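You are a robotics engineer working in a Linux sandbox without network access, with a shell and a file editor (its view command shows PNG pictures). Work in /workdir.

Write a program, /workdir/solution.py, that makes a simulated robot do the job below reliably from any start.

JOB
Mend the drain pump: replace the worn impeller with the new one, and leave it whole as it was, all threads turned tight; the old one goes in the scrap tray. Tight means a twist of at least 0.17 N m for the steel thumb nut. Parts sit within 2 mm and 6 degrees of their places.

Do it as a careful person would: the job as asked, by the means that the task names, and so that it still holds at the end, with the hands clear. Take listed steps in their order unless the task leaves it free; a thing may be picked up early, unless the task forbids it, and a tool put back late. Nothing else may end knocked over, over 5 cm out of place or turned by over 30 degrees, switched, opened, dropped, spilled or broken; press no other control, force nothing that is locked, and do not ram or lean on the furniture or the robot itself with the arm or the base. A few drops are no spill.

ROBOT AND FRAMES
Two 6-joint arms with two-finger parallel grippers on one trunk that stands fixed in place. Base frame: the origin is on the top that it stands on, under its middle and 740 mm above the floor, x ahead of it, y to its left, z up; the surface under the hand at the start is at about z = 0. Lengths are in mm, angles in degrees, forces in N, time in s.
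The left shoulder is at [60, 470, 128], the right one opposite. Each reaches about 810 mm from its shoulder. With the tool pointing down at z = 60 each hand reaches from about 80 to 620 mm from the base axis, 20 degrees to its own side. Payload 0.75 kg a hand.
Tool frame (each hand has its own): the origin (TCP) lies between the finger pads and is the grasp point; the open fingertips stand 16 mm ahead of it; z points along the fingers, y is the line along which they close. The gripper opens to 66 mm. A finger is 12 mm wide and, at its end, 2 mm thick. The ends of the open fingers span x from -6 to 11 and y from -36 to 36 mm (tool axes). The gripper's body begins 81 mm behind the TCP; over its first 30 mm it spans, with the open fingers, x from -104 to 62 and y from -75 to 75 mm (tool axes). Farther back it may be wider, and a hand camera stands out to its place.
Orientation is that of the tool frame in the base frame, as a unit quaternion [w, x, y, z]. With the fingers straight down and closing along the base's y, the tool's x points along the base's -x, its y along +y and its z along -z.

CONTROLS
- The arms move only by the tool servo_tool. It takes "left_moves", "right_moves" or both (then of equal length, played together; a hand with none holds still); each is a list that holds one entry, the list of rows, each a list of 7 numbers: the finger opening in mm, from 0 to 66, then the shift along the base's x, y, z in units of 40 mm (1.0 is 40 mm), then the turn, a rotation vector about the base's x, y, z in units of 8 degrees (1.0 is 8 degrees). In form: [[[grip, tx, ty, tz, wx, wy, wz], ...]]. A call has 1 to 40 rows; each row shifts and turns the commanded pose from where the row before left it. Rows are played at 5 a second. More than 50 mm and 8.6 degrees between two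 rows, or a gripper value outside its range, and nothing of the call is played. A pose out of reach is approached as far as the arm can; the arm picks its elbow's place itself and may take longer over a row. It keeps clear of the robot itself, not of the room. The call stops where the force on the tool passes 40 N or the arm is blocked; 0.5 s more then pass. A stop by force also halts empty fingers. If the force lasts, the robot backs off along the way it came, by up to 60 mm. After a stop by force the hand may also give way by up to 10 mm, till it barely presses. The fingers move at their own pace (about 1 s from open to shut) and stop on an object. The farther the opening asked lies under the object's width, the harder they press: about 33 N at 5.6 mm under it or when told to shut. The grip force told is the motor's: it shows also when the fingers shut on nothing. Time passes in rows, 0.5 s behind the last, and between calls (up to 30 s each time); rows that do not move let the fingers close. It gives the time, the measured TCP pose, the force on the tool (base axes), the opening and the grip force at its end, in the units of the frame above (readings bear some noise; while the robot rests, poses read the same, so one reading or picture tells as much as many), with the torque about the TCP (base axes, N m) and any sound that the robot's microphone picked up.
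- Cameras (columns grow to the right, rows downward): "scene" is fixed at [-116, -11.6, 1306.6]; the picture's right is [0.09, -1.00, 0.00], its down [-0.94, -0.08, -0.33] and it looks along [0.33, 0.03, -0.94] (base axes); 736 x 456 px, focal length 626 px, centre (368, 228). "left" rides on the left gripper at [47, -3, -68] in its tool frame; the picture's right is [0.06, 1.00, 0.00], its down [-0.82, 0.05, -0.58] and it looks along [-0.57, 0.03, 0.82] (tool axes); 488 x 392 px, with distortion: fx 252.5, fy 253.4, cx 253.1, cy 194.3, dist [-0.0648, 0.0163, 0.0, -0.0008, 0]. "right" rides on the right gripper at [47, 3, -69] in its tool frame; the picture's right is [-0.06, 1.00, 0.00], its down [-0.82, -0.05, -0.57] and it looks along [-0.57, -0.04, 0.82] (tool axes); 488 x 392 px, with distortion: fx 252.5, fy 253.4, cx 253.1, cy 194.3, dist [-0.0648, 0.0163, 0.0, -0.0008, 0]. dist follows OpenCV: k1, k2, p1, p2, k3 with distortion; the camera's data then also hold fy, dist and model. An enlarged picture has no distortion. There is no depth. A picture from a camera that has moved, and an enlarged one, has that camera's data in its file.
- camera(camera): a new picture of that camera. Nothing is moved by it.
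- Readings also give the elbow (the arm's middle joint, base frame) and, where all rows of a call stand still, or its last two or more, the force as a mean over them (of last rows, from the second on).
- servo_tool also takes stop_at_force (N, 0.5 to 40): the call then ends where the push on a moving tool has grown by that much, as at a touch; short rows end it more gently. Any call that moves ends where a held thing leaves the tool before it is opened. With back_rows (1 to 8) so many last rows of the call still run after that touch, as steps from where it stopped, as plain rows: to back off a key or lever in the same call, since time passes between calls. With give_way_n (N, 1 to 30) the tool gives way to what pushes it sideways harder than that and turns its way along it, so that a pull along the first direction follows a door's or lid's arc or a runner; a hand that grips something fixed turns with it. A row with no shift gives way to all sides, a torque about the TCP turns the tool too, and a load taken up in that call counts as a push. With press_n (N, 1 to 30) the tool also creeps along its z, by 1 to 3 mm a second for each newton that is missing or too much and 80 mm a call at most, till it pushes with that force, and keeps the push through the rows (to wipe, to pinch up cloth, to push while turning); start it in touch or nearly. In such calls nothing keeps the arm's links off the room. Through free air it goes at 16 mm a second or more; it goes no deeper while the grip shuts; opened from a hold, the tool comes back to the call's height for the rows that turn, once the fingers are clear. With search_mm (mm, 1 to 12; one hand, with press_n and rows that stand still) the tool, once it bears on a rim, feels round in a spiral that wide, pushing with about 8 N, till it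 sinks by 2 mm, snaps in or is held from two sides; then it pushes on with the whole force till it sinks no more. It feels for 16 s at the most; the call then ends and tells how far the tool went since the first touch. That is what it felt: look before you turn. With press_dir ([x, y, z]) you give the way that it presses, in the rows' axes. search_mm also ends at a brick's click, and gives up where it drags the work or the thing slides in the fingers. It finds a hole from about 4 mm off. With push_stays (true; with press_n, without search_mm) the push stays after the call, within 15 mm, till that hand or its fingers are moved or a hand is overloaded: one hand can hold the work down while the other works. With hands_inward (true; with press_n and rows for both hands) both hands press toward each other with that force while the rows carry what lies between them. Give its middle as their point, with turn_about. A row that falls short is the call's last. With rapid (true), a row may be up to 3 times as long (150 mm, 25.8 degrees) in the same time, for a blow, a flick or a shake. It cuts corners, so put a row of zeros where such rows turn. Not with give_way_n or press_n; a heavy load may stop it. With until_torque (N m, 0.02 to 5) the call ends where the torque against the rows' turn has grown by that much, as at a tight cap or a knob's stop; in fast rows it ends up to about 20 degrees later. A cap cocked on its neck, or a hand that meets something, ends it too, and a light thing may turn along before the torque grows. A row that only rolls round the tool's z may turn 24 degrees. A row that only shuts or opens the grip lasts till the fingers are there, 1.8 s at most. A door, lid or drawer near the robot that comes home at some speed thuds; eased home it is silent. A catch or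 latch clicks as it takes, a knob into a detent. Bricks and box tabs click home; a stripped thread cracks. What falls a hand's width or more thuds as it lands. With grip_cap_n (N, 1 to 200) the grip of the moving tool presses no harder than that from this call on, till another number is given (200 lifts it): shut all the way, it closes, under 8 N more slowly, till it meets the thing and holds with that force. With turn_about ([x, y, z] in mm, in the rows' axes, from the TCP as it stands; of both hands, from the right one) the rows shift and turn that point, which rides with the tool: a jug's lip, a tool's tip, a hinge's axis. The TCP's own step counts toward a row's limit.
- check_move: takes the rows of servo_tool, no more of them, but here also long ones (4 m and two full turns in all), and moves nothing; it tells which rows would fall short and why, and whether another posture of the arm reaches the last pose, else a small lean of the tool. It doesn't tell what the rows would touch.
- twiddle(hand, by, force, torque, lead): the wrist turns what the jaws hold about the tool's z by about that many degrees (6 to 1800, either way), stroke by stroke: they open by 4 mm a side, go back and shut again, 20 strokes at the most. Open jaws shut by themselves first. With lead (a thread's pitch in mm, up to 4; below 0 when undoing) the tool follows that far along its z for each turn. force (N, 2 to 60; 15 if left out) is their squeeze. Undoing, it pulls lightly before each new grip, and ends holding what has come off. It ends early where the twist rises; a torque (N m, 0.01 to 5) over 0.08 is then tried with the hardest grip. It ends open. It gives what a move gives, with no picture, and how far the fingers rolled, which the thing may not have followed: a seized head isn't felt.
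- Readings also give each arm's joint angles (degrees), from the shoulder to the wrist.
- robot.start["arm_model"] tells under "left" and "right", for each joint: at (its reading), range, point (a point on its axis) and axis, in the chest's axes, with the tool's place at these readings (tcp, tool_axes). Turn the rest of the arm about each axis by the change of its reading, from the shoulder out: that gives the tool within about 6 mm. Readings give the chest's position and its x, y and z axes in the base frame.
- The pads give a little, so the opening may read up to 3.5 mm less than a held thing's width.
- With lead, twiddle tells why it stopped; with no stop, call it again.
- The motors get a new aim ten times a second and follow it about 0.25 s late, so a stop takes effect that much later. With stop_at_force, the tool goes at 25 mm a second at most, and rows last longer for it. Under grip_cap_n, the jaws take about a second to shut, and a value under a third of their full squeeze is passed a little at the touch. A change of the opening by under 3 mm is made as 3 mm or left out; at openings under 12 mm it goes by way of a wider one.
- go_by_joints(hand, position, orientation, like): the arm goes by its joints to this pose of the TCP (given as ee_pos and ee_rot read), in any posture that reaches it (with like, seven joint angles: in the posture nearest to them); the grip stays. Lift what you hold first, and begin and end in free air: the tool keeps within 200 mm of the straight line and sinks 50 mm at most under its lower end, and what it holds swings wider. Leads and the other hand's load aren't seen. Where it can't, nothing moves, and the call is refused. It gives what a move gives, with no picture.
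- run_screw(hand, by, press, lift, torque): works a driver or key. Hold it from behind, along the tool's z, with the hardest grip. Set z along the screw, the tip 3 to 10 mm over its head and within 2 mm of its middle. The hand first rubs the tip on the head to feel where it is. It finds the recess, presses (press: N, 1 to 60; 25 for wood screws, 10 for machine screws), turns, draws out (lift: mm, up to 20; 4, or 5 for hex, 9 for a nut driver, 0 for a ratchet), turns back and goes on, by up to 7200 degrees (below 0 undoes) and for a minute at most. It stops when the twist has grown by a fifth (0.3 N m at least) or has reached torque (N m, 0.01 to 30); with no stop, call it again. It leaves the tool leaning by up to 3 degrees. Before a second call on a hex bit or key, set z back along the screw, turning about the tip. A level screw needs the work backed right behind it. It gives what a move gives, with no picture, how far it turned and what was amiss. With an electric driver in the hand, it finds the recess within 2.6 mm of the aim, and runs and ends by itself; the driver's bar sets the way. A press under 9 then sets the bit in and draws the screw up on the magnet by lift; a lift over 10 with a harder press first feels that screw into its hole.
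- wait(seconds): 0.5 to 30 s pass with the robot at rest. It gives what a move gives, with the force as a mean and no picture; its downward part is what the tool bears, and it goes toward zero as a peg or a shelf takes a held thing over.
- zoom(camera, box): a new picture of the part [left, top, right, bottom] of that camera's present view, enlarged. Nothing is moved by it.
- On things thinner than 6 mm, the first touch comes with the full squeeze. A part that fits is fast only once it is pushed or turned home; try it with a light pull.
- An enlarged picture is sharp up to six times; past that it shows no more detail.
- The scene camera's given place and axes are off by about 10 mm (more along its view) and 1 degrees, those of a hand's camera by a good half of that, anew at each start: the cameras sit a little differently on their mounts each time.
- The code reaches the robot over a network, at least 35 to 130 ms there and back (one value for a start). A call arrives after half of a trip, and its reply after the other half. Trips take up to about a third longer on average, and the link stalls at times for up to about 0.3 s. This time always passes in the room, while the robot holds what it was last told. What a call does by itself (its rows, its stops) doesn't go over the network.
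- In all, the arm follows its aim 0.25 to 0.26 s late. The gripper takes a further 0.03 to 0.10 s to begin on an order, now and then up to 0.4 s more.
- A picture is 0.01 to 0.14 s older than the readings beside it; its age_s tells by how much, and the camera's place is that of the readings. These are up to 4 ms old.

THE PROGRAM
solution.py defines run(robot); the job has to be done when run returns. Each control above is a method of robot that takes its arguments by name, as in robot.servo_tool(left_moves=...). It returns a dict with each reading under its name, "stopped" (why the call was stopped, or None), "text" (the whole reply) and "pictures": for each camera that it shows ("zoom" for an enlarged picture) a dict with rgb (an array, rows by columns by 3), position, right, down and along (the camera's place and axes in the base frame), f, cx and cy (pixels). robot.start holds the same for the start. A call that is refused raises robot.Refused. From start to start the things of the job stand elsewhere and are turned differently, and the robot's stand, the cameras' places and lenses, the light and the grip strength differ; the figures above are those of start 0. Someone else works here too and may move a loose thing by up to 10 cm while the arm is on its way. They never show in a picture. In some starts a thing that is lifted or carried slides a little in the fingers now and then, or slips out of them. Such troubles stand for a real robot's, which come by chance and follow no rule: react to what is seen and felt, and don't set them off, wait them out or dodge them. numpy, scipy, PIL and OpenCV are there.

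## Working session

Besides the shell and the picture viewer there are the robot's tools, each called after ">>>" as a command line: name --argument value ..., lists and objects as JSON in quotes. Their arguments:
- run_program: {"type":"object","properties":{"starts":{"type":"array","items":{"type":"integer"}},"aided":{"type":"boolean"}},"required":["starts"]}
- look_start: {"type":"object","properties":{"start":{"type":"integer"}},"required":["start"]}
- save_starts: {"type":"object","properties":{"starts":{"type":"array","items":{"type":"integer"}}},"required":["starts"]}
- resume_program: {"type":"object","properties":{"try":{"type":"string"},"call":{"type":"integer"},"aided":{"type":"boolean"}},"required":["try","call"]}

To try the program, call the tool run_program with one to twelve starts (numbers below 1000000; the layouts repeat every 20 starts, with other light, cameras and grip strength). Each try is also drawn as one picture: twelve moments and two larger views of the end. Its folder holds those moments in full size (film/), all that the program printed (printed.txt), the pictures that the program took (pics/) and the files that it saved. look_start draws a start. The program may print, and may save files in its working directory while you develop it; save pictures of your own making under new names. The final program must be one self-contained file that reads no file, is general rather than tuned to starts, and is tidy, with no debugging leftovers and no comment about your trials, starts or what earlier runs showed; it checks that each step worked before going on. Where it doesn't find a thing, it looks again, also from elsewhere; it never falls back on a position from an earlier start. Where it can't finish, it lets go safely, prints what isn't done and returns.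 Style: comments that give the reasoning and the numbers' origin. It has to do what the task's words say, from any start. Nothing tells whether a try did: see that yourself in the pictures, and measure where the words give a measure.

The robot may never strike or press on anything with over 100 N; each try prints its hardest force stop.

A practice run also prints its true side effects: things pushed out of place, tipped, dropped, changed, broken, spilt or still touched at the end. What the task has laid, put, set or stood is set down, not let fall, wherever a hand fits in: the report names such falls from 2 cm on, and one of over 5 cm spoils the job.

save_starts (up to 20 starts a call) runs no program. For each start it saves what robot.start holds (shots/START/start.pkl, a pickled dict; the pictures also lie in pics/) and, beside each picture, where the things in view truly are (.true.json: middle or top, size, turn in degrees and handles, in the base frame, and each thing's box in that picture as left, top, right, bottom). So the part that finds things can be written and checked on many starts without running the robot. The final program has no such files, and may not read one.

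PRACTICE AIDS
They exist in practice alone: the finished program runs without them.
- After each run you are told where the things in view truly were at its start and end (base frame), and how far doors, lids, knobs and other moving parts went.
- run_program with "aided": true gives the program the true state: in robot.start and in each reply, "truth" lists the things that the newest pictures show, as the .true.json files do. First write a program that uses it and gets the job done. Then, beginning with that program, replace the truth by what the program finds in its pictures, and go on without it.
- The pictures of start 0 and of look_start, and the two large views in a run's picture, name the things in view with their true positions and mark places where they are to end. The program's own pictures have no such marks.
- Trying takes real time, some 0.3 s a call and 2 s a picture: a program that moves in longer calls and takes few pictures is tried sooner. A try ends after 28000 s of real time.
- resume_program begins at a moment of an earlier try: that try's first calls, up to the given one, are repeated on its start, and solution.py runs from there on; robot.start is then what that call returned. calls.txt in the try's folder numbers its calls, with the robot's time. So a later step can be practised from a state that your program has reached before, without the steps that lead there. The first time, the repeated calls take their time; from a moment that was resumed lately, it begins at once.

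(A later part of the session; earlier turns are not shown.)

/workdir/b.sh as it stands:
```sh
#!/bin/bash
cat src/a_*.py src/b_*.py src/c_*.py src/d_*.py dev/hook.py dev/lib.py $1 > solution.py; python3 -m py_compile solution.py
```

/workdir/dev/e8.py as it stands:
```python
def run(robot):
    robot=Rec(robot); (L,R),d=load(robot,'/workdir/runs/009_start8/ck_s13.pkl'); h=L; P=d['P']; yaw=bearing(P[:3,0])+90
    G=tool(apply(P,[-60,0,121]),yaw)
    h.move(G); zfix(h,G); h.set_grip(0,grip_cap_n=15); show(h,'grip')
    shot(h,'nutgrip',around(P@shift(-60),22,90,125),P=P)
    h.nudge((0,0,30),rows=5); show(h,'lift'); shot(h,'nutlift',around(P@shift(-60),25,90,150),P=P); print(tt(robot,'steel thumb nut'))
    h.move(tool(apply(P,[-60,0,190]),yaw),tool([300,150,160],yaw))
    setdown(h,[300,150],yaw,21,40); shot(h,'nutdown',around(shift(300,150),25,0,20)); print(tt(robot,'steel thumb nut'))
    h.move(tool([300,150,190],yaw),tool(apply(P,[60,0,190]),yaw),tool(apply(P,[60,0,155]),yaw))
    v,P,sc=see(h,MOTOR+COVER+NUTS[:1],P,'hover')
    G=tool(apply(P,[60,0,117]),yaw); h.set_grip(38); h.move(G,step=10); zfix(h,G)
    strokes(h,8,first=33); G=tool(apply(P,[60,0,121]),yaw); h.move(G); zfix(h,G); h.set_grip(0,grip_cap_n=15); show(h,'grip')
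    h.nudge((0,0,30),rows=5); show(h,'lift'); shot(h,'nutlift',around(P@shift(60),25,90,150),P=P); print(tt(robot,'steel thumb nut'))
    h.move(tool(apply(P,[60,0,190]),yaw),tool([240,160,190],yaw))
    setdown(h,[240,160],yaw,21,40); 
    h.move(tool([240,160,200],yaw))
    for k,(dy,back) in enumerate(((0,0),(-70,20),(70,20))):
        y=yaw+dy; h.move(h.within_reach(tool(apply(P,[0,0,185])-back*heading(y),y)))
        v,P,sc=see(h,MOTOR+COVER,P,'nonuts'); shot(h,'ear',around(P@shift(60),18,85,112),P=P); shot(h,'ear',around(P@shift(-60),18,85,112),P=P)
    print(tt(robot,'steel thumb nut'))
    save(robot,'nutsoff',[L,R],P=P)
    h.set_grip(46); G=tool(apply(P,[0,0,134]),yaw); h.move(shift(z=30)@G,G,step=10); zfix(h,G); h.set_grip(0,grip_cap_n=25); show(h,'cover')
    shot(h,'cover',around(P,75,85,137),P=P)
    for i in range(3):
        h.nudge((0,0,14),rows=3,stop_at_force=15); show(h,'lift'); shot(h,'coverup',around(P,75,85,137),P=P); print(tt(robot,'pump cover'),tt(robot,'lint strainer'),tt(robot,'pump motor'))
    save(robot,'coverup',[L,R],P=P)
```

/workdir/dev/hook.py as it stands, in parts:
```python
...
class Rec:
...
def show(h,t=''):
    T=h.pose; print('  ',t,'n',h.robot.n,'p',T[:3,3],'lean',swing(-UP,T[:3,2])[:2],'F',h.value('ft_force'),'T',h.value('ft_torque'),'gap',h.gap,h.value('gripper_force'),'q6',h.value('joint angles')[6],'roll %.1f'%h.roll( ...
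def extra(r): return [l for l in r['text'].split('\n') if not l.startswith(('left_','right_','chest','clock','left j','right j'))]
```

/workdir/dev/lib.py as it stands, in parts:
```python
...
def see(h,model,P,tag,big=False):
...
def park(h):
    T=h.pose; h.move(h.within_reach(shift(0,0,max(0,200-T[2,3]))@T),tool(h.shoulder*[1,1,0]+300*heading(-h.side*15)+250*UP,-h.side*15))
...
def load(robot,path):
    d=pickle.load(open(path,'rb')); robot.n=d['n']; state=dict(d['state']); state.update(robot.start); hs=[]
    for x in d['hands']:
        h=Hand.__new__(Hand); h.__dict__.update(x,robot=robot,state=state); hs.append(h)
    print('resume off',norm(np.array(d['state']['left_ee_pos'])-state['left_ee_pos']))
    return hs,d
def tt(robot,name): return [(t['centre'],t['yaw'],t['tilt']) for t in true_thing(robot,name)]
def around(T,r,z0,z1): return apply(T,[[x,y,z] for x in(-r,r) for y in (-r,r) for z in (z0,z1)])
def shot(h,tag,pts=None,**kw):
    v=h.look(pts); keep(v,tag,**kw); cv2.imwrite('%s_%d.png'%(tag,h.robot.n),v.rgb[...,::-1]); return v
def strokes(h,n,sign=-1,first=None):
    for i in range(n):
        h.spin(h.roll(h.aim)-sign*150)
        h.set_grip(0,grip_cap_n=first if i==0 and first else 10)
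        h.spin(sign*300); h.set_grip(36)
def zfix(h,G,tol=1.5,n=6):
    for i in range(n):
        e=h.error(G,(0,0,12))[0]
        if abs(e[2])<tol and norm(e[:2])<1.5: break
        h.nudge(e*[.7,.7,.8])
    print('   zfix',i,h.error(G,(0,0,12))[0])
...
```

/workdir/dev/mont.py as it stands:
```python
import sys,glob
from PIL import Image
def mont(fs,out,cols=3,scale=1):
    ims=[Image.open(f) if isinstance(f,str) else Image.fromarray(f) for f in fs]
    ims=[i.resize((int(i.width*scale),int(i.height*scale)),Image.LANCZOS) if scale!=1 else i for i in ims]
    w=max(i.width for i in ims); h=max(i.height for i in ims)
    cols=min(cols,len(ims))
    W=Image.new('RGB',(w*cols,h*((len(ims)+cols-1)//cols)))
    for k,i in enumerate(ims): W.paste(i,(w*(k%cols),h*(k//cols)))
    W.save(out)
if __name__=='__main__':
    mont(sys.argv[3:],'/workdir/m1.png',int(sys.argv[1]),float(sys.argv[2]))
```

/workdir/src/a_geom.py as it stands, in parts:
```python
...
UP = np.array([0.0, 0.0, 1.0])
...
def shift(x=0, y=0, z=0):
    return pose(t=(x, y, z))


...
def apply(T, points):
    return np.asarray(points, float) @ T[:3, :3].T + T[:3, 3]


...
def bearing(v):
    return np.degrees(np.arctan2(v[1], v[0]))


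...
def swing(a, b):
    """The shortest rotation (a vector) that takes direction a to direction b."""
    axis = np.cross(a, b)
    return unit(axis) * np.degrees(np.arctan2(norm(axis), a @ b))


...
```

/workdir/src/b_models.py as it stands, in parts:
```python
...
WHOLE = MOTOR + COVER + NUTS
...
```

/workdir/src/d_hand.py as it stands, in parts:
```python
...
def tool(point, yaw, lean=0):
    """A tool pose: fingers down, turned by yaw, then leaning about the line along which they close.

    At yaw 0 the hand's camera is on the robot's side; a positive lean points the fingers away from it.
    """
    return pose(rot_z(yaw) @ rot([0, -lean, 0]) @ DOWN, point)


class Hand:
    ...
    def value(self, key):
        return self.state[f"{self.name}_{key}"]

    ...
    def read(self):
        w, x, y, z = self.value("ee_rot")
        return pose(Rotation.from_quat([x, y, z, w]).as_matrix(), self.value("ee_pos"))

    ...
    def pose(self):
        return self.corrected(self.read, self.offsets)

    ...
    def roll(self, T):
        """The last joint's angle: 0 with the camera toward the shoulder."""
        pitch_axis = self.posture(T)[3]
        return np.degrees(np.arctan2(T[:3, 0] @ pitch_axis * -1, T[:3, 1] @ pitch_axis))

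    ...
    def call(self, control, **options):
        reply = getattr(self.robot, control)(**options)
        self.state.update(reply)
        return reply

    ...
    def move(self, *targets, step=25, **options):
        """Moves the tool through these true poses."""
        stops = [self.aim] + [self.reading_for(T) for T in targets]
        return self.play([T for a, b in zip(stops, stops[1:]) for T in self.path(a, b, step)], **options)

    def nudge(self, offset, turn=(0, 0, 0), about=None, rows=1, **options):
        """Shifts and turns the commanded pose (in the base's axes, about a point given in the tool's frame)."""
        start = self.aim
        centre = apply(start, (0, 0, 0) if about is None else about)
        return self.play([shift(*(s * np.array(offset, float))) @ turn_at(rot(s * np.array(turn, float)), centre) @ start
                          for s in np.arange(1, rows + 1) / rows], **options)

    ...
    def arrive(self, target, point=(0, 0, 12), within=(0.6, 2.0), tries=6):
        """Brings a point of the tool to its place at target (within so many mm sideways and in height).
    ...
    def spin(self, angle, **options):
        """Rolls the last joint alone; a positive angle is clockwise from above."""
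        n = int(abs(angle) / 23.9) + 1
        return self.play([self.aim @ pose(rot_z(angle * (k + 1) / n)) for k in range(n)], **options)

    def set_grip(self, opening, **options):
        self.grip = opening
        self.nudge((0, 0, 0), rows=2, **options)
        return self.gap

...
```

>>> resume_program --try "009_start8" --call 112 --aided true

```text
start 8: the program ran to its end; ended at 335 s after 98 calls; force stops 0; side effects: none; picture: runs/010_start8/film.png
truly, at the start (base frame, mm): pump motor middle [249.0, 21.0, 56.0], turned -123.0 degrees; new impeller middle [339.0, 292.0, 18.0], turned -80.0 degrees; lint strainer middle [246.0, 23.0, 95.0], turned -123.0 degrees; pump cover middle [246.0, 23.0, 113.0], turned -123.0 degrees; steel thumb nut middle [278.0, 73.0, 103.0], turned -123.0 degrees; steel thumb nut middle [214.0, -28.0, 103.0], turned -123.0 degrees; scrap tray top [308.0, -229.0, 4.0], turned -67.0 degrees; scrap tray middle [308.0, -229.0, 18.0], turned -67.0 degrees; pump leaflet middle [540.0, -78.0, 133.0], turned -100.0 degrees; pump parts tray middle [320.0, 349.0, 8.0], turned -80.0 degrees
truly, at the end (base frame, mm): pump motor middle [259.0, -10.0, 56.0], turned -112.0 degrees; new impeller middle [339.0, 292.0, 18.0], turned -80.0 degrees; lint strainer middle [256.0, -9.0, 95.0], turned -112.0 degrees; pump cover middle [257.0, -9.0, 113.0], turned -112.0 degrees; steel thumb nut middle [290.0, 164.0, 9.0], turned 103.0 degrees; steel thumb nut middle [233.0, -65.0, 106.0], turned 29.0 degrees; scrap tray top [308.0, -229.0, 4.0], turned -67.0 degrees; scrap tray middle [308.0, -229.0, 18.0], turned -67.0 degrees; pump leaflet middle [540.0, -78.0, 133.0], turned -100.0 degrees; pump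 parts tray middle [320.0, 349.0, 8.0], turned -80.0 degrees
6 p [297.43 155.46  18.66] lean [0.83 0.78] F [-0.6, 0.9, 0.5] T [-0.07, 0.03, 0.03] gap 39.8 0.0 q6 19.0 roll 18.9
[([290.0, 164.0, 9.0], 103.0, 0), ([214.0, -28.0, 103.0], -122.0, 0)]
see hover 0.88 [-0.11  0.03 -1.38] [ 0.06 -0.09  0.37]
   zfix 5 [0.42 0.52 3.27]
   zfix 2 [ 0.63  0.83 -1.01]
   grip n 174 p [218.29 -37.38 121.08] lean [1.01 0.07] F [0.4, 0.3, -0.5] T [0.01, 0.0, 0.02] gap 0.6 0.1 q6 38.6 roll 38.7
   lift n 175 p [218.3  -37.3  150.35] lean [1.15 0.09] F [-0.8, 3.5, -1.1] T [-0.03, -0.04, 0.02] gap 0.6 0.2 q6 38.2 roll 38.2
[([290.0, 164.0, 9.0], 103.0, 0), ([233.0, -65.0, 106.0], 29.0, 0)]
   over n 178 p [241.25 159.51  51.23] lean [-0.4  -0.07] F [0.0, -0.6, 1.3] T [0.04, -0.01, 0.04] gap 0.6 0.0 q6 25.8 roll 25.9
   [179 servo_tool] stopped=stopped in row 8 (left hand): the force on the tool changed by as much as was asked; the commanded pose now lies on the row's line, as far along as the tool got ["stopped in row 8 (left hand): the force on the tool changed by as much as was asked; the commanded pose now lies on the row's line, as far along as the tool got"]
   down n 179 p [242.61 158.01  17.13] lean [-0.38 -0.26] F [0.3, -0.6, 0.7] T [-0.01, -0.04, 0.01] gap 0.6 0.1 q6 25.8 roll 25.9
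   open n 180 p [242.04 157.38  17.16] lean [-0.42 -0.01] F [0.3, 0.4, -0.6] T [-0.03, 0.0, 0.06] gap 39.6 0.0 q6 25.8 roll 26.0
see nonuts 0.16 [-0.2  -0.31 -2.15] [-0.65  1.18  1.86]
see nonuts 0.23 [-0.18 -4.74 -9.48] [-2.07 -0.11  6.78]
see nonuts 0.19 [-0.49 -1.16  2.03] [ 0.28 -0.2  -0.93]
[([290.0, 164.0, 9.0], 103.0, 0), ([233.0, -65.0, 106.0], 29.0, 0)]
CKPT nutsoff 194
   zfix 5 [-0.67  1.79 -6.27]
   cover n 203 p [243.33   1.3  130.42] lean [-5.3  -1.94] F [-3.0, 0.0, 29.7] T [-0.18, 0.05, 0.04] gap 0.0 5.7 q6 34.3 roll 34.3
   lift n 205 p [242.88   2.36 130.41] lean [-4.34 -1.51] F [-0.6, -3.6, 16.9] T [-0.3, -0.06, 0.02] gap 0.0 4.7 q6 34.3 roll 34.4
[([256.0, -9.0, 113.0], -112.0, 1)] [([256.0, -9.0, 94.0], -112.0, 0)] [([259.0, -10.0, 56.0], -112.0, 0)]
   lift n 207 p [247.74  13.42 121.46] lean [-0.51 -0.33] F [0.5, 0.0, 1.3] T [-0.04, 0.03, 0.06] gap 0.0 4.4 q6 34.1 roll 34.1
[([257.0, -9.0, 113.0], -112.0, 0)] [([256.0, -9.0, 95.0], -112.0, 0)] [([259.0, -10.0, 56.0], -112.0, 0)]
   lift n 209 p [246.48  17.04 126.41] lean [0.98 0.28] F [-1.2, 2.1, -2.6] T [-0.03, 0.0, 0.01] gap 0.0 4.8 q6 33.7 roll 33.7
[([257.0, -9.0, 113.0], -112.0, 0)] [([256.0, -9.0, 95.0], -112.0, 0)] [([259.0, -10.0, 56.0], -112.0, 0)]
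CKPT coverup 210
```

```bash
cd /workdir; head -14 runs/010_start8/printed.txt | cut -c1-250; ls runs/010_start8 runs/010_start8/film; python3 dev/mont.py 3 1 runs/010_start8/nutgrip_*.png runs/010_start8/nutlift_*.png runs/010_start8/nutdown*.png $(ls runs/010_start8/ear*.png | head -2)
```

```text
resume off 0.10000000000000853
   zfix 5 [-0.45  0.46  1.44]
   grip n 119 p [283.55  62.98 119.53] lean [0.69 0.62] F [0.3, -2.0, 2.7] T [0.09, -0.03, 0.04] gap 22.6 12.9 q6 26.9 roll 27.0
   lift n 121 p [282.58  65.37 138.32] lean [1.99 1.42] F [-0.1, -0.8, -2.5] T [-0.04, 0.0, 0.04] gap 22.6 12.4 q6 26.6 roll 26.6
[([277.0, 76.0, 129.0], 103.0, 1), ([214.0, -28.0, 103.0], -122.0, 0)]
   over n 124 p [297.78 151.93  51.63] lean [0.27 0.26] F [0.0, -0.1, 1.1] T [0.02, 0.0, 0.02] gap 22.6 12.3 q6 18.9 roll 19.0
   [125 servo_tool] stopped=stopped in row 8 (left hand): the force on the tool changed by as much as was asked; the commanded pose now lies on the row's line, as far along as the tool got ["stopped in row 8 (left hand): the force on the tool changed
   down n 125 p [298.08 153.73  18.34] lean [0.54 0.17] F [0.5, -0.6, -0.1] T [-0.07, 0.01, 0.02] gap 22.6 12.9 q6 19.0 roll 19.1
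   open n 126 p [297.43 155.46  18.66] lean [0.83 0.78] F [-0.6, 0.9, 0.5] T [-0.07, 0.03, 0.03] gap 39.8 0.0 q6 19.0 roll 18.9
[([290.0, 164.0, 9.0], 103.0, 0), ([214.0, -28.0, 103.0], -122.0, 0)]
see hover 0.88 [-0.11  0.03 -1.38] [ 0.06 -0.09  0.37]
   zfix 5 [0.42 0.52 3.27]
   zfix 2 [ 0.63  0.83 -1.01]
   grip n 174 p [218.29 -37.38 121.08] lean [1.01 0.07] F [0.4, 0.3, -0.5] T [0.01, 0.0, 0.02] gap 0.6 0.1 q6 38.6 roll 38.7
runs/010_start8:
calls.txt
ck_coverup.pkl
ck_nutsoff.pkl
cover_204.png
coverup_206.png
coverup_208.png
coverup_210.png
ear_185.png
ear_186.png
ear_189.png
ear_190.png
ear_193.png
ear_194.png
film
film.png
nutdown_128.png
nutgrip_120.png
nutlift_122.png
nutlift_176.png
pics
printed.txt
solution.py
views.pkl

runs/010_start8/film:
00_0s.png
01_24s.png
02_43s.png
03_64s.png
04_84s.png
05_100s.png
06_126s.png
07_150s.png
08_187s.png
09_235s.png
10_278s.png
11_335s.png
```

View /workdir/m1.png

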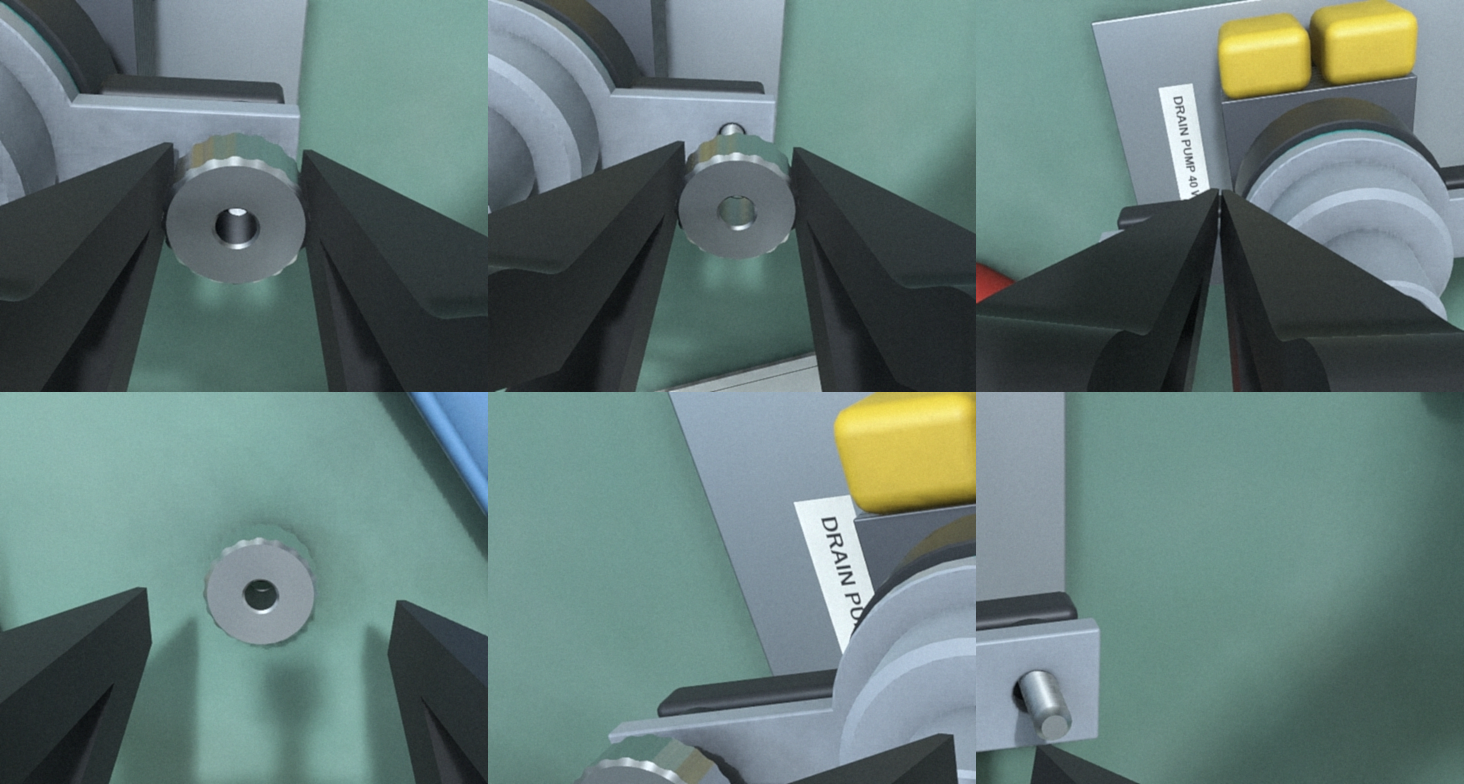

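```bash
cd /workdir; sed -n '112,180p' runs/010_start8/calls.txt | awk '{printf "%s:%s:%s ", $1,$2,substr($4,1,1)}'; cat > dev/e9.py <<'EOF'
def run(robot):
    robot=Rec(robot); (L,R),d=load(robot,'/workdir/runs/009_start8/ck_s13.pkl'); h=L; P=d['P']; yaw=bearing(P[:3,0])+90
    h.nudge((0,0,70),rows=4)
    h.move(tool(apply(P,[60,0,190]),yaw),tool(apply(P,[60,0,155]),yaw))
    v,P,sc=see(h,WHOLE,P,'hover')
    G=tool(apply(P,[60,0,117]),yaw); h.set_grip(38); h.move(G,step=10); zfix(h,G)
    def s(t): show(h,t); print('      tip',apply(inv(P),apply(h.pose,[0,0,16])),'aim-read',h.aim[:3,3]-h.read[:3,3],h.value('joint angles'))
    for i in range(6):
        h.spin(h.roll(h.aim)+150); s('back')
        h.set_grip(0,grip_cap_n=33 if i==0 else 10); s('shut')
        h.spin(-300); s('turned'); h.set_grip(36)
        shot(h,'st',around(P@shift(60),25,90,125)); print(tt(robot,'steel thumb nut'),tt(robot,'pump motor'))
EOF
./b.sh dev/e9.py
```

```text
112:180.9:z 113:181.7:s 114:182.5:s 115:183.3:s 116:184.1:s 117:184.8:s 118:185.6:s 119:187.4:s 120:187.4:z 121:189.1:s 122:189.1:z 123:191.0:s 124:192.6:s 125:194.9:s 126:196.1:s 127:197.3:s 128:197.3:z 129:201.1:s 130:201.2:z 131:202.3:s 132:203.7:s 133:204.4:s 134:205.2:s 135:205.9:s 136:206.8:s 137:207.6:s 138:208.4:s 139:210.5:s 140:211.7:s 141:214.9:s 142:216.1:s 143:219.2:s 144:221.2:s 145:224.4:s 146:225.6:s 147:228.9:s 148:231.7:s 149:234.9:s 150:236.3:s 151:239.5:s 152:242.4:s 153:245.6:s 154:247.2:s 155:250.4:s 156:253.2:s 157:256.3:s 158:257.7:s 159:260.9:s 160:263.7:s 161:266.8:s 162:268.2:s 163:271.4:s 164:274.4:s 165:277.6:s 166:279.0:s 167:282.2:s 168:285.2:s 169:288.3:s 170:289.7:s 171:293.1:s 172:293.8:s 173:294.6:s 174:297.0:s 175:298.6:s 176:298.6:z 177:301.2:s 178:303.0:s 179:305.4:s 180:306.8:s 
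```

>>> resume_program --try "009_start8" --call 112 --aided true

```text
start 8: the program ran to its end; ended at 246 s after 38 calls; force stops 0; side effects: none; picture: runs/011_start8/film.png
truly, at the start (base frame, mm): pump motor middle [249.0, 21.0, 56.0], turned -123.0 degrees; new impeller middle [339.0, 292.0, 18.0], turned -80.0 degrees; lint strainer middle [246.0, 23.0, 95.0], turned -123.0 degrees; pump cover middle [246.0, 23.0, 113.0], turned -123.0 degrees; steel thumb nut middle [278.0, 73.0, 103.0], turned -123.0 degrees; steel thumb nut middle [214.0, -28.0, 103.0], turned -123.0 degrees; scrap tray top [308.0, -229.0, 4.0], turned -67.0 degrees; scrap tray middle [308.0, -229.0, 18.0], turned -67.0 degrees; pump leaflet middle [540.0, -78.0, 133.0], turned -100.0 degrees; pump parts tray middle [320.0, 349.0, 8.0], turned -80.0 degrees
truly, at the end (base frame, mm): pump motor middle [249.0, 21.0, 56.0], turned -122.0 degrees; new impeller middle [339.0, 292.0, 18.0], turned -80.0 degrees; lint strainer middle [246.0, 23.0, 95.0], turned -122.0 degrees; pump cover middle [246.0, 23.0, 113.0], turned -122.0 degrees; steel thumb nut middle [278.0, 73.0, 109.0], turned 103.0 degrees; steel thumb nut middle [214.0, -28.0, 108.0], turned -118.0 degrees; scrap tray top [308.0, -229.0, 4.0], turned -67.0 degrees; scrap tray middle [308.0, -229.0, 18.0], turned -67.0 degrees; pump leaflet middle [540.0, -78.0, 133.0], turned -100.0 degrees; pump parts tray middle [320.0, 349.0, 8.0], turned -80.0 degrees
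 -28.0, 106.0], 62.0, 0)] [([249.0, 21.0, 56.0], -122.0, 0)]
   back n 136 p [217.26 -39.49 116.46] lean [1.26 0.24] F [0.9, 0.0, 0.6] T [0.03, 0.03, 0.04] gap 35.7 0.0 q6 -149.3 roll -149.3
      tip [ 62.21   2.41 101.15] aim-read [-0.51 -2.74  1.37] [72.9, 40.0, 0.0, 51.5, -4.4, 93.4, -149.3]
   shut n 137 p [218.17 -38.2  115.37] lean [1.43 0.03] F [1.3, -1.0, 1.9] T [0.02, 0.0, 0.06] gap 22.8 8.9 q6 -149.7 roll -149.6
      tip [ 60.57   2.49 100.06] aim-read [-1.41 -4.04  2.37] [72.8, 40.0, 0.0, 51.7, -4.6, 93.4, -149.7]
   turned n 138 p [216.57 -36.51 114.04] lean [1.74 0.39] F [0.0, 2.3, -0.1] T [0.05, 0.1, -0.03] gap 22.6 9.5 q6 149.5 roll 149.6
      tip [60.03  0.08 98.73] aim-read [ 0.19 -5.74  3.67] [72.9, 39.8, 0.0, 52.4, -4.4, 93.4, 149.5]
[([278.0, 73.0, 109.0], 103.0, 0), ([214.0, -28.0, 107.0], 3.0, 0)] [([249.0, 21.0, 56.0], -122.0, 0)]
   back n 141 p [217.06 -38.6  115.25] lean [1.26 0.23] F [0.6, -2.5, 0.3] T [0.04, 0.04, 0.05] gap 35.7 0.1 q6 -149.4 roll -149.4
      tip [61.59  1.75 99.94] aim-read [-0.31 -3.64  2.57] [72.9, 39.9, 0.0, 52.0, -4.4, 93.1, -149.4]
   shut n 142 p [217.48 -37.5  115.65] lean [1.65 0.28] F [-1.1, 5.1, 0.1] T [-0.01, -0.07, 0.07] gap 22.6 9.6 q6 -150.1 roll -150.1
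      tip [ 60.35   1.43 100.34] aim-read [-0.71 -4.74  2.07] [72.9, 39.9, 0.0, 51.8, -4.5, 93.6, -150.1]
   turned n 143 p [216.26 -36.49 114.92] lean [1.82 0.43] F [-2.8, 7.3, 0.2] T [-0.02, 0.1, -0.06] gap 22.6 9.7 q6 149.0 roll 149.1
      tip [60.17 -0.21 99.61] aim-read [ 0.49 -5.74  2.77] [72.9, 39.8, 0.0, 52.2, -4.4, 93.5, 149.0]
[([278.0, 73.0, 109.0], 103.0, 0), ([214.0, -28.0, 108.0], -58.0, 0)] [([249.0, 21.0, 56.0], -122.0, 0)]
   back n 146 p [217.16 -38.58 116.41] lean [1.37 0.19] F [-0.4, 2.3, 0.6] T [-0.02, -0.06, 0.03] gap 35.7 0.1 q6 -149.5 roll -149.4
      tip [ 61.48   1.82 101.11] aim-read [-0.41 -3.64  1.37] [72.9, 39.9, 0.0, 51.7, -4.5, 93.4, -149.5]
   shut n 147 p [217.87 -37.69 116.37] lean [1.46 0.12] F [1.4, -0.7, 2.9] T [0.09, -0.03, -0.02] gap 22.8 9.2 q6 -150.0 roll -150.0
      tip [ 60.31   1.93 101.06] aim-read [-1.11 -4.54  1.37] [72.8, 39.9, 0.0, 51.7, -4.6, 93.5, -150.0]
   turned n 148 p [216.46 -36.39 115.33] lean [1.73 0.37] F [0.4, 1.6, 3.4] T [0.11, 0.1, -0.06] gap 22.8 9.3 q6 149.1 roll 149.2
      tip [ 59.99  -0.06 100.03] aim-read [ 0.29 -5.84  2.37] [72.9, 39.8, 0.0, 52.2, -4.4, 93.6, 149.1]
[([278.0, 73.0, 109.0], 103.0, 0), ([214.0, -28.0, 108.0], -118.0, 0)] [([249.0, 21.0, 56.0], -122.0, 0)]
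```

```bash
cd /workdir; head -24 runs/011_start8/printed.txt | cut -c1-190; sed -n '113,150p' runs/011_start8/calls.txt | awk '{printf "%s:%s:%s ", $1,$2,substr($4,1,1)}'; python3 dev/mont.py 3 0.7 runs/010_start8/film/08* runs/010_start8/film/09* runs/010_start8/film/10*
```

```text
resume off 0.22360679774999168
see hover 0.85 [-0.05  0.04 -0.76] [ 0.19 -0.13  0.27]
   zfix 3 [ 0.1   0.37 -0.6 ]
   back n 121 p [217.27 -37.69 117.32] lean [1.41 0.3 ] F [-1.0, 3.2, 0.0] T [0.01, -0.02, 0.07] gap 38.9 0.0 q6 -149.3 roll -149.3
      tip [ 60.68   1.4  102.01] aim-read [-0.51 -4.54  0.47] [72.8, 39.8, 0.0, 51.7, -4.4, 93.6, -149.3]
   shut n 122 p [217.37 -37.39 117.28] lean [1.51 0.25] F [-1.1, 4.2, -0.3] T [-0.29, 0.11, -0.01] gap 22.3 33.0 q6 -149.6 roll -149.5
      tip [ 60.34   1.31 101.97] aim-read [-0.61 -4.84  0.47] [72.8, 39.8, 0.0, 51.7, -4.5, 93.7, -149.6]
   turned n 123 p [216.04 -37.48 117.3 ] lean [1.07 0.28] F [-0.5, 2.8, 1.5] T [0.02, 0.22, -0.04] gap 22.3 32.6 q6 149.1 roll 149.1
      tip [ 61.26   0.31 101.99] aim-read [ 0.69 -4.74  0.57] [72.9, 39.4, 0.0, 52.5, -4.3, 93.0, 149.1]
[([278.0, 73.0, 109.0], 103.0, 0), ([214.0, -28.0, 104.0], 180.0, 0)] [([249.0, 21.0, 56.0], -122.0, 0)]
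   back n 126 p [216.55 -38.19 116.25] lean [1.3  0.34] F [-1.2, 2.1, 0.6] T [0.03, 0.01, 0.06] gap 36.3 0.1 q6 -149.5 roll -149.4
      tip [ 61.53   1.08 100.95] aim-read [ 0.19 -4.04  1.57] [72.9, 39.9, 0.0, 51.8, -4.4, 93.4, -149.5]
   shut n 127 p [217.26 -36.98 116.1 ] lean [1.72 0.14] F [1.7, -1.0, 4.1] T [0.09, 0.06, -0.05] gap 22.8 9.5 q6 -150.0 roll -150.0
      tip [ 60.     0.98 100.79] aim-read [-0.51 -5.24  1.57] [72.9, 39.9, 0.0, 51.8, -4.6, 93.7, -150.0]
   turned n 128 p [216.26 -36.6  115.92] lean [1.49 0.47] F [-0.3, 1.8, 1.5] T [0.02, 0.15, -0.05] gap 22.8 9.3 q6 148.9 roll 149.0
      tip [ 60.34  -0.1  100.61] aim-read [ 0.49 -5.64  1.87] [72.8, 39.5, 0.0, 52.4, -4.2, 93.2, 148.9]
[([278.0, 73.0, 109.0], 103.0, 0), ([214.0, -28.0, 105.0], 121.0, 0)] [([249.0, 21.0, 56.0], -122.0, 0)]
   back n 131 p [216.65 -37.78 116.38] lean [1.52 0.27] F [-2.1, 4.1, -0.5] T [0.01, -0.02, 0.04] gap 35.9 0.0 q6 -149.3 roll -149.2
      tip [ 61.07   0.92 101.08] aim-read [ 0.09 -4.44  1.37] [72.9, 39.8, 0.0, 51.9, -4.4, 93.5, -149.3]
   shut n 132 p [218.48 -38.31 115.1 ] lean [1.32 0.06] F [0.5, -0.6, 1.0] T [-0.02, 0.05, 0.03] gap 22.8 9.1 q6 -149.8 roll -149.8
      tip [60.52  2.82 99.79] aim-read [-1.71 -3.94  2.67] [72.8, 39.9, 0.0, 52.0, -4.6, 93.1, -149.8]
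   turned n 133 p [216.56 -36.4  113.94] lean [1.64 0.29] F [0.1, 1.5, 4.5] T [0.08, 0.07, -0.05] gap 22.8 9.1 q6 149.1 roll 149.1
      tip [59.96  0.05 98.63] aim-read [ 0.19 -5.84  3.77] [72.9, 39.7, 0.0, 52.5, -4.3, 93.2, 149.1]
[([278.0, 73.0, 109.0], 103.0, 0), ([214.0, -28.0, 106.0], 62.0, 0)] [([249.0, 21.0, 56.0], -122.0, 0)]
113:182.3:s 114:184.3:s 115:184.4:z 116:185.5:s 117:186.8:s 118:187.9:s 119:188.7:s 120:189.5:s 121:191.7:s 122:193.0:s 123:196.2:s 124:197.4:s 125:197.4:z 126:200.6:s 127:203.1:s 128:206.3:s 129:207.5:s 130:207.6:z 131:210.7:s 132:212.7:s 133:215.9:s 134:217.1:s 135:217.1:z 136:220.3:s 137:222.4:s 138:225.7:s 139:226.9:s 140:226.9:z 141:230.1:s 142:232.1:s 143:235.3:s 144:236.4:s 145:236.5:z 146:239.7:s 147:241.6:s 148:244.8:s 149:246.0:s 150:246.1:z 
```

View /workdir/m1.png

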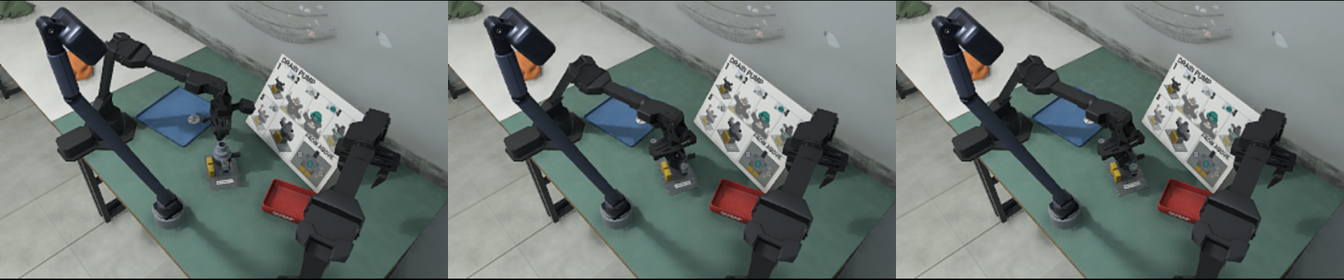

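```bash
cd /workdir; python3 - <<'EOF'
s=open('dev/lib.py').read()
old=s[s.index("def strokes("):s.index("def zfix(")]
new='''def strokes(h,n,axis,sign=-1,first=None,rise=0.83):
    """axis: where the fingertips' middle is to be"""
    axis=np.array(axis,float)
    for i in range(n):
        for k in range(4):
            T=h.pose; e=axis-apply(T,[0,0,16]); w=swing(T[:3,2],-UP)
            if k and abs(e[2])<1.8 and norm(e[:2])<2: break
            h.nudge(e*[.6,.6,.7],.4*w,(0,0,16))
            if k==0: h.spin(h.roll(h.aim)-sign*150)
        h.set_grip(0,grip_cap_n=first if i==0 and first else 10); g=h.gap
        h.spin(sign*300); print('   stroke',i,k,e,axis-apply(h.pose,[0,0,16]),g,h.value('ft_force')); h.set_grip(34)
        if i<6: axis[2]-=sign*rise
'''
s=s.replace(old,new); open('dev/lib.py','w').write(s)
s=open('dev/e8.py').read()
s=s.replace("strokes(h,8,first=33)","strokes(h,8,apply(P,[60,0,102]),first=33)").replace("[60,0,117]","[60,0,118]")
open('dev/e8.py','w').write(s)
EOF
./b.sh dev/e8.py
```

```text
(no output)
```

>>> resume_program --try "009_start8" --call 112 --aided true

```text
start 8: the program ran to its end; ended at 350 s after 124 calls; force stops 1, the hardest at 43 N; side effects: drain cover is still touched; picture: runs/012_start8/film.png
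truly, at the start (base frame, mm): pump motor middle [249.0, 21.0, 56.0], turned -123.0 degrees; new impeller middle [339.0, 292.0, 18.0], turned -80.0 degrees; lint strainer middle [246.0, 23.0, 95.0], turned -123.0 degrees; pump cover middle [246.0, 23.0, 113.0], turned -123.0 degrees; steel thumb nut middle [278.0, 73.0, 103.0], turned -123.0 degrees; steel thumb nut middle [214.0, -28.0, 103.0], turned -123.0 degrees; scrap tray top [308.0, -229.0, 4.0], turned -67.0 degrees; scrap tray middle [308.0, -229.0, 18.0], turned -67.0 degrees; pump leaflet middle [540.0, -78.0, 133.0], turned -100.0 degrees; pump parts tray middle [320.0, 349.0, 8.0], turned -80.0 degrees
truly, at the end (base frame, mm): pump motor middle [238.0, 24.0, 56.0], turned -121.0 degrees; new impeller middle [339.0, 293.0, 18.0], turned -81.0 degrees; lint strainer middle [235.0, 27.0, 95.0], turned -121.0 degrees; pump cover middle [234.0, 27.0, 119.0], turned -121.0 degrees; steel thumb nut middle [293.0, 163.0, 9.0], turned 104.0 degrees; steel thumb nut middle [203.0, -25.0, 109.0], turned 163.0 degrees; scrap tray top [308.0, -229.0, 4.0], turned -67.0 degrees; scrap tray middle [308.0, -229.0, 18.0], turned -67.0 degrees; pump leaflet middle [540.0, -78.0, 133.0], turned -100.0 degrees; pump parts tray middle [319.0, 351.0, 8.0], turned -81.0 degrees
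 200 p [210.8  -38.47 121.39] lean [ 1.14 -0.74] F [-2.8, 0.8, -0.6] T [-0.1, 0.05, 0.06] gap 22.6 12.5 q6 39.0 roll 39.1
   lift n 201 p [218.96 -30.82 137.53] lean [ 3.38 -0.91] F [-2.2, 8.4, -10.7] T [-0.09, -0.03, -0.02] gap 23.4 15.1 q6 38.4 roll 38.6
[([293.0, 163.0, 9.0], 104.0, 0), ([209.0, -17.0, 122.0], 158.0, 6)]
   [203 servo_tool] stopped=stopped in row 3 (left hand): the held thing left the tool; the commanded pose is now the measured one ['stopped in row 3 (left hand): the held thing left the tool; the commanded pose is now the measured one']
   over n 204 p [238.72 160.35  49.51] lean [-0.03 -0.04] F [0.1, -3.0, 0.1] T [0.01, -0.01, 0.04] gap 0.0 6.4 q6 26.1 roll 26.2
   down n 205 p [239.43 162.48  17.25] lean [-0.97 -0.36] F [-0.2, -0.4, 0.5] T [0.03, -0.01, 0.02] gap 0.0 6.8 q6 25.8 roll 25.8
   open n 206 p [238.87 160.33  17.53] lean [-1.29 -0.6 ] F [-0.8, -3.1, 2.5] T [0.0, 0.01, 0.04] gap 39.6 0.1 q6 25.8 roll 26.0
see nonuts 0.23 [ 0.3  -1.39 -0.87] [-1.33  2.31 -0.92]
see nonuts 0.35 [-0.25 -1.98 -7.53] [ 0.47 -2.6   2.14]
see nonuts 0.29 [ 0.73  1.08 -7.91] [-1.33 -0.2  -1.06]
[([293.0, 163.0, 9.0], 104.0, 0), ([204.0, -25.0, 108.0], 162.0, 0)]
CKPT nutsoff 220
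   [225 servo_tool] stopped=stopped in row 1 (left hand): the force on the tool passed its limit at 43 N (the readings are from after the stop); the commanded pose is now the measured one ['stops so far: 1, the hardest at 43 N', 'stopped in row 1 (left hand): the force on the tool passed its limit at 43 N (the readings are from after the stop); the commanded pose is now the measured one']
   zfix 5 [ -0.09   1.11 -12.52]
   cover n 229 p [249.7   13.33 129.52] lean [-6.53 -2.1 ] F [-4.4, 10.7, 24.3] T [-0.09, 0.38, -0.14] gap 44.1 19.6 q6 33.2 roll 33.3
   lift n 231 p [251.74  14.65 130.1 ] lean [-5.24 -1.77] F [-1.5, 7.9, 12.0] T [-0.03, 0.12, -0.03] gap 37.9 22.5 q6 33.2 roll 33.3
[([236.0, 25.0, 113.0], -121.0, 0)] [([235.0, 26.0, 95.0], -121.0, 0)] [([238.0, 24.0, 56.0], -121.0, 0)]
   lift n 233 p [250.87  15.6  130.26] lean [-4.1  -1.14] F [0.0, 2.8, -1.8] T [-0.14, -0.04, -0.09] gap 37.6 21.5 q6 33.2 roll 33.3
[([235.0, 26.0, 113.0], -121.0, 0)] [([235.0, 26.0, 95.0], -121.0, 0)] [([238.0, 24.0, 56.0], -121.0, 0)]
   lift n 235 p [250.45  16.83 136.12] lean [-3.25 -1.03] F [-0.1, 0.3, -6.7] T [-0.05, -0.23, 0.01] gap 37.6 22.1 q6 32.9 roll 33.0
[([234.0, 27.0, 119.0], -121.0, 1)] [([235.0, 27.0, 95.0], -121.0, 1)] [([238.0, 24.0, 56.0], -121.0, 1)]
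CKPT coverup 236
```

```bash
cd /workdir; head -24 runs/012_start8/printed.txt | cut -c1-200; python3 dev/mont.py 2 1 runs/012_start8/nutlift_*.png
```

```text
resume off 0.22360679774999168
   zfix 5 [ 0.16 -0.47  2.58]
   grip n 120 p [282.12  64.68 118.61] lean [1.12 0.84] F [-0.8, 0.1, 0.9] T [-0.01, 0.04, 0.08] gap 22.6 12.8 q6 26.7 roll 26.8
   lift n 122 p [283.72  65.25 138.23] lean [2.02 1.5 ] F [0.1, -0.4, -2.7] T [-0.06, 0.0, 0.02] gap 22.6 13.1 q6 26.2 roll 26.2
[([280.0, 75.0, 130.0], 103.0, 1), ([214.0, -28.0, 103.0], -122.0, 0)]
   over n 125 p [298.59 153.3   53.49] lean [0.39 0.33] F [0.1, -0.5, 1.2] T [0.01, 0.01, 0.02] gap 22.6 13.0 q6 18.7 roll 18.8
   [126 servo_tool] stopped=stopped in row 8 (left hand): the force on the tool changed by as much as was asked; the commanded pose now lies on the row's line, as far along as the tool got ["stopped i
   down n 126 p [299.27 153.62  17.57] lean [0.43 0.19] F [0.5, -0.6, 0.8] T [-0.06, -0.03, 0.03] gap 22.6 12.3 q6 19.0 roll 19.1
   open n 127 p [299.03 157.27  17.56] lean [1.13 0.57] F [0.7, 0.3, 0.8] T [0.08, -0.02, -0.03] gap 39.6 0.0 q6 19.0 roll 19.1
[([293.0, 163.0, 9.0], 104.0, 0), ([214.0, -28.0, 103.0], -122.0, 0)]
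see hover 0.89 [-0.19  0.29 -0.88] [ 0.18 -0.14  0.22]
   zfix 5 [ 1.03 -1.94  3.64]
   stroke 0 3 [0.67 1.13 4.43] [ 1.9  -1.89  5.13] 22.3 [-0.2, 1.7, -7.2]
   stroke 1 3 [ 0.17  1.16 -0.51] [ 2.57  0.1  -1.24] 22.8 [-1.9, 2.4, 0.2]
   stroke 2 1 [-0.4   0.64 -0.99] [ 2.54 -0.2   0.35] 22.8 [-2.2, 5.8, 0.4]
   stroke 3 3 [-0.9   0.01  5.  ] [ 4.59 -0.68  2.43] 22.8 [-1.7, 2.8, -6.7]
   stroke 4 3 [-1.79  0.69 -0.02] [ 4.68 -1.01  2.71] 22.6 [-2.2, 2.2, -0.2]
   stroke 5 1 [0.09 1.6  0.04] [11.92  8.77 -1.18] 22.6 [-3.1, -2.1, 0.8]
   stroke 6 3 [-4.19  0.93 -0.05] [11.48  0.5   3.4 ] 22.6 [-2.5, 0.4, 1.1]
   [191 servo_tool] stopped=stopped in row 5 (left hand): the held thing left the tool; the commanded pose is now the measured one ['stopped in row 5 (left hand): the held thing left the tool; the com
   stroke 7 1 [ 0.19 -0.39 -0.86] [-5.3  -0.59  0.73] 20.6 [1.4, -0.7, 0.7]
   zfix 5 [ 1.16 -0.66  0.55]
   grip n 200 p [210.8  -38.47 121.39] lean [ 1.14 -0.74] F [-2.8, 0.8, -0.6] T [-0.1, 0.05, 0.06] gap 22.6 12.5 q6 39.0 roll 39.1
   lift n 201 p [218.96 -30.82 137.53] lean [ 3.38 -0.91] F [-2.2, 8.4, -10.7] T [-0.09, -0.03, -0.02] gap 23.4 15.1 q6 38.4 roll 38.6
```

View /workdir/m1.png

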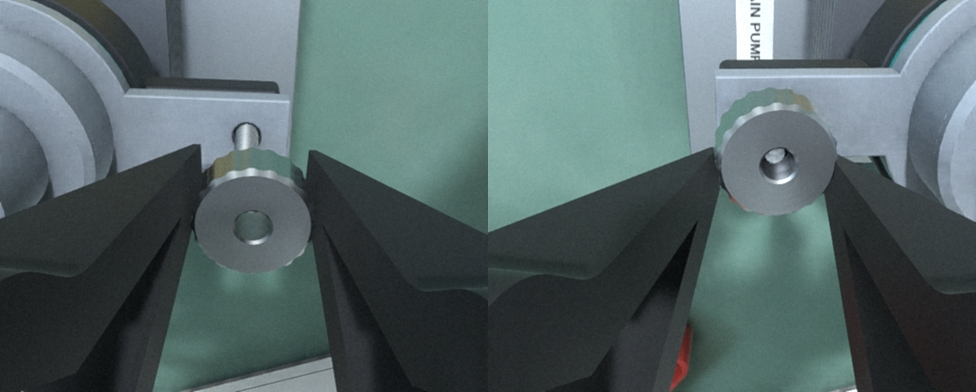

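```bash
cd /workdir; cat > dev/e10.py <<'EOF'
def run(robot):
    robot=Rec(robot); state=dict(robot.start); L,R=Hand(robot,'left',state),Hand(robot,'right',state); h=L
    park(R)
    def rolltest(t):
        h.move(tool([200,160,120],-60)); h.spin(h.roll(h.aim)+150); Q=[];Ps=[]
        for k in range(4):
            h.spin(-75); Q.append(h.value('joint angles')); Ps.append(h.read[:3,3])
        print(t,'joint ptp',np.ptp(Q,axis=0)[:6],'pos ptp',np.ptp(Ps,axis=0),'aim-read',h.aim[:3,3]-h.read[:3,3],swing(h.read[:3,2],h.aim[:3,2]))
        h.move(tool([200,160,60],-60))
    def raw(d,n,**kw):
        a=h.aim; r=h.call('servo_tool',left_moves=[[[h.grip,*(np.array(d)/40/n).tolist(),0,0,0]]*n],**kw); print(kw,extra(r),h.read[:3,3],h.value('ft_force'))
        h.aim=pose(a[:3,:3],np.r_[a[:2,3],h.read[2,3]])
    h.set_grip(0); rolltest('fresh')
    raw([0,0,-60],10,stop_at_force=6); h.nudge((0,0,50),rows=2); rolltest('after stop, orientation kept')
    raw([0,0,0],12,press_n=5); h.nudge((0,0,50),rows=2); rolltest('after press, orientation kept')
    h.nudge((0,0,-30)); raw([0,0,0],12,press_n=8,search_mm=3); h.nudge((0,0,50),rows=2); rolltest('after search, orientation kept')
    raw([0,0,20],4,give_way_n=3); rolltest('after give way, orientation kept')
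    h.aim=h.read; rolltest('aim:=read')
    T=tool([200,160,110],-60); x,y,z,w=Rotation.from_matrix(T[:3,:3]).as_quat()
    t=state['clock']; r=h.call('go_by_joints',hand='left',position=T[:3,3].tolist(),orientation=[w,x,y,z]); print(extra(r),state['clock']-t); h.aim=T; print(h.aim[:3,3]-h.read[:3,3],swing(h.read[:3,2],h.aim[:3,2]))
    rolltest('after go_by_joints')
    for d in (0.2,3):
        T=shift(z=d)@h.aim; x,y,z,w=Rotation.from_matrix(T[:3,:3]).as_quat()
        t=state['clock']; r=h.call('go_by_joints',hand='left',position=T[:3,3].tolist(),orientation=[w,x,y,z]); print(extra(r),state['clock']-t); h.aim=T; print(h.aim[:3,3]-h.read[:3,3],swing(h.read[:3,2],h.aim[:3,2]))
    rolltest('after small go_by_joints')
    for row in ([0,0,0,0,0,0,3],[0,0,0,.01,0,0,3],[0,0,0,.1,0,0,3],[0,0,0,0,.05,0,2.9],[0,0,0,0,.2,0,2.9]):
        try: print(row,robot.check_move(left_moves=[[row]])['text'][:100]); h.call('servo_tool',left_moves=[[row,[-x for x in row]]]); print('  ok')
        except robot.Refused as e: print('  refused',e)
EOF
./b.sh dev/e10.py
```

```text
(no output)
```

>>> run_program --starts '[14]' --aided true

```text
start 14: the program ran to its end; ended at 146 s after 79 calls; force stops 0; side effects: none; picture: runs/013_start14/film.png
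truly, at the start (base frame, mm): pump motor middle [235.0, 12.0, 56.0], turned -157.0 degrees; new impeller middle [368.0, 311.0, 18.0], turned -81.0 degrees; lint strainer middle [234.0, 15.0, 95.0], turned -157.0 degrees; pump cover middle [234.0, 15.0, 113.0], turned -157.0 degrees; steel thumb nut middle [289.0, 39.0, 103.0], turned -157.0 degrees; steel thumb nut middle [179.0, -8.0, 103.0], turned -157.0 degrees; scrap tray top [417.0, -258.0, 4.0], turned -72.0 degrees; scrap tray middle [417.0, -258.0, 18.0], turned -72.0 degrees; pump leaflet middle [610.0, 50.0, 133.0], turned -90.0 degrees; pump parts tray middle [348.0, 368.0, 8.0], turned -81.0 degrees
truly, at the end (base frame, mm): pump motor middle [235.0, 12.0, 56.0], turned -157.0 degrees; new impeller middle [368.0, 311.0, 18.0], turned -81.0 degrees; lint strainer middle [234.0, 15.0, 95.0], turned -157.0 degrees; pump cover middle [234.0, 15.0, 113.0], turned -157.0 degrees; steel thumb nut middle [289.0, 39.0, 103.0], turned -157.0 degrees; steel thumb nut middle [179.0, -8.0, 103.0], turned -157.0 degrees; scrap tray top [417.0, -258.0, 4.0], turned -72.0 degrees; pump parts tray middle [348.0, 368.0, 8.0], turned -81.0 degrees; scrap tray middle [417.0, -258.0, 18.0], turned -72.0 degrees; pump leaflet middle [610.0, 50.0, 133.0], turned -90.0 degrees
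fresh joint ptp [0.1 0.  0.  0.  0.4 0.5] pos ptp [1.3 2.  0.4] aim-read [ 1.5 -2.5 -0.9] [-1.01 -0.59 -0.  ]
   [10 servo_tool] stopped=stopped in row 10 (left hand): the force on the tool changed by as much as was asked; the commanded pose now lies on the row's line, as far along as the tool got ["stopped in row 10 (left hand): the force on the tool changed by as much as was asked; the commanded pose now lies on the row's line, as far along as the tool got"]
{'stop_at_force': 6} ["stopped in row 10 (left hand): the force on the tool changed by as much as was asked; the commanded pose now lies on the row's line, as far along as the tool got"] [198.8 161.8  16.3] [-0.2, 0.1, 1.6]
after stop, orientation kept joint ptp [0.1 0.1 0.  0.2 0.6 0.6] pos ptp [1.9 1.9 0.9] aim-read [ 0.8 -3.   2.4] [-1.89 -0.46 -0.  ]
{'press_n': 5} [] [199.1 158.6  36.7] [-0.4, -0.1, 1.5]
after press, orientation kept joint ptp [0.3 0.  0.  0.  0.7 0.7] pos ptp [2.  2.5 0.2] aim-read [ 1.9 -1.9  5.6] [-1.55 -0.16 -0.  ]
{'press_n': 8, 'search_mm': 3} ['the left tool went since the first touch: [-0.2, -0.1, 0.1]'] [199.5 156.7  16.4] [-1.2, -3.5, 8.4]
after search, orientation kept joint ptp [0.1 0.1 0.  0.  0.8 0.7] pos ptp [3.8 2.5 0.3] aim-read [-3.  -6.9 10.2] [-1.73 -0.47 -0.  ]
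{'give_way_n': 3} [] [200.1 169.6  64.1] [-0.5, -0.1, -2.1]
after give way, orientation kept joint ptp [0.2 0.2 0.  0.2 0.9 0.6] pos ptp [2.8 3.5 0.4] aim-read [-4.5 -7.6 -5. ] [-1.64 -0.23 -0.  ]
aim:=read joint ptp [0.2 0.  0.  0.1 0.6 0.9] pos ptp [1.1 2.6 0.5] aim-read [-0.6 -4.   5.7] [-1.66 -0.55 -0.  ]
[] 1.0
[ 1.2 -6.3 12.6] [-1.94 -0.6  -0.  ]
after go_by_joints joint ptp [0.  0.  0.  0.1 0.2 0.4] pos ptp [0.4 1.5 0.3] aim-read [ 0.5 -3.4  9.1] [-1.41 -0.49 -0.  ]
[] 0.7999999999999972
[ 0.1 -0.6  2.9] [-0.21 -0.14 -0.  ]
[] 0.8000000000000114
[ 1.  -2.3  5.9] [-0.74 -0.37 -0.  ]
after small go_by_joints joint ptp [0.  0.1 0.  0.1 0.2 0.2] pos ptp [0.2 1.  0.3] aim-read [ 0.7 -2.7  8.8] [-1.33 -0.58 -0.  ]
[0, 0, 0, 0, 0, 0, 3] every row is in reach
  ok
[0, 0, 0, 0.01, 0, 0, 3] every row is in reach
  ok
[0, 0, 0, 0.1, 0, 0, 3] every row is in reach
  refused row 1 steps farther than a row can; nothing moved
[0, 0, 0, 0, 0.05, 0, 2.9] every row is in reach
  ok
[0, 0, 0, 0, 0.2, 0, 2.9] every row is in reach
  ok
```

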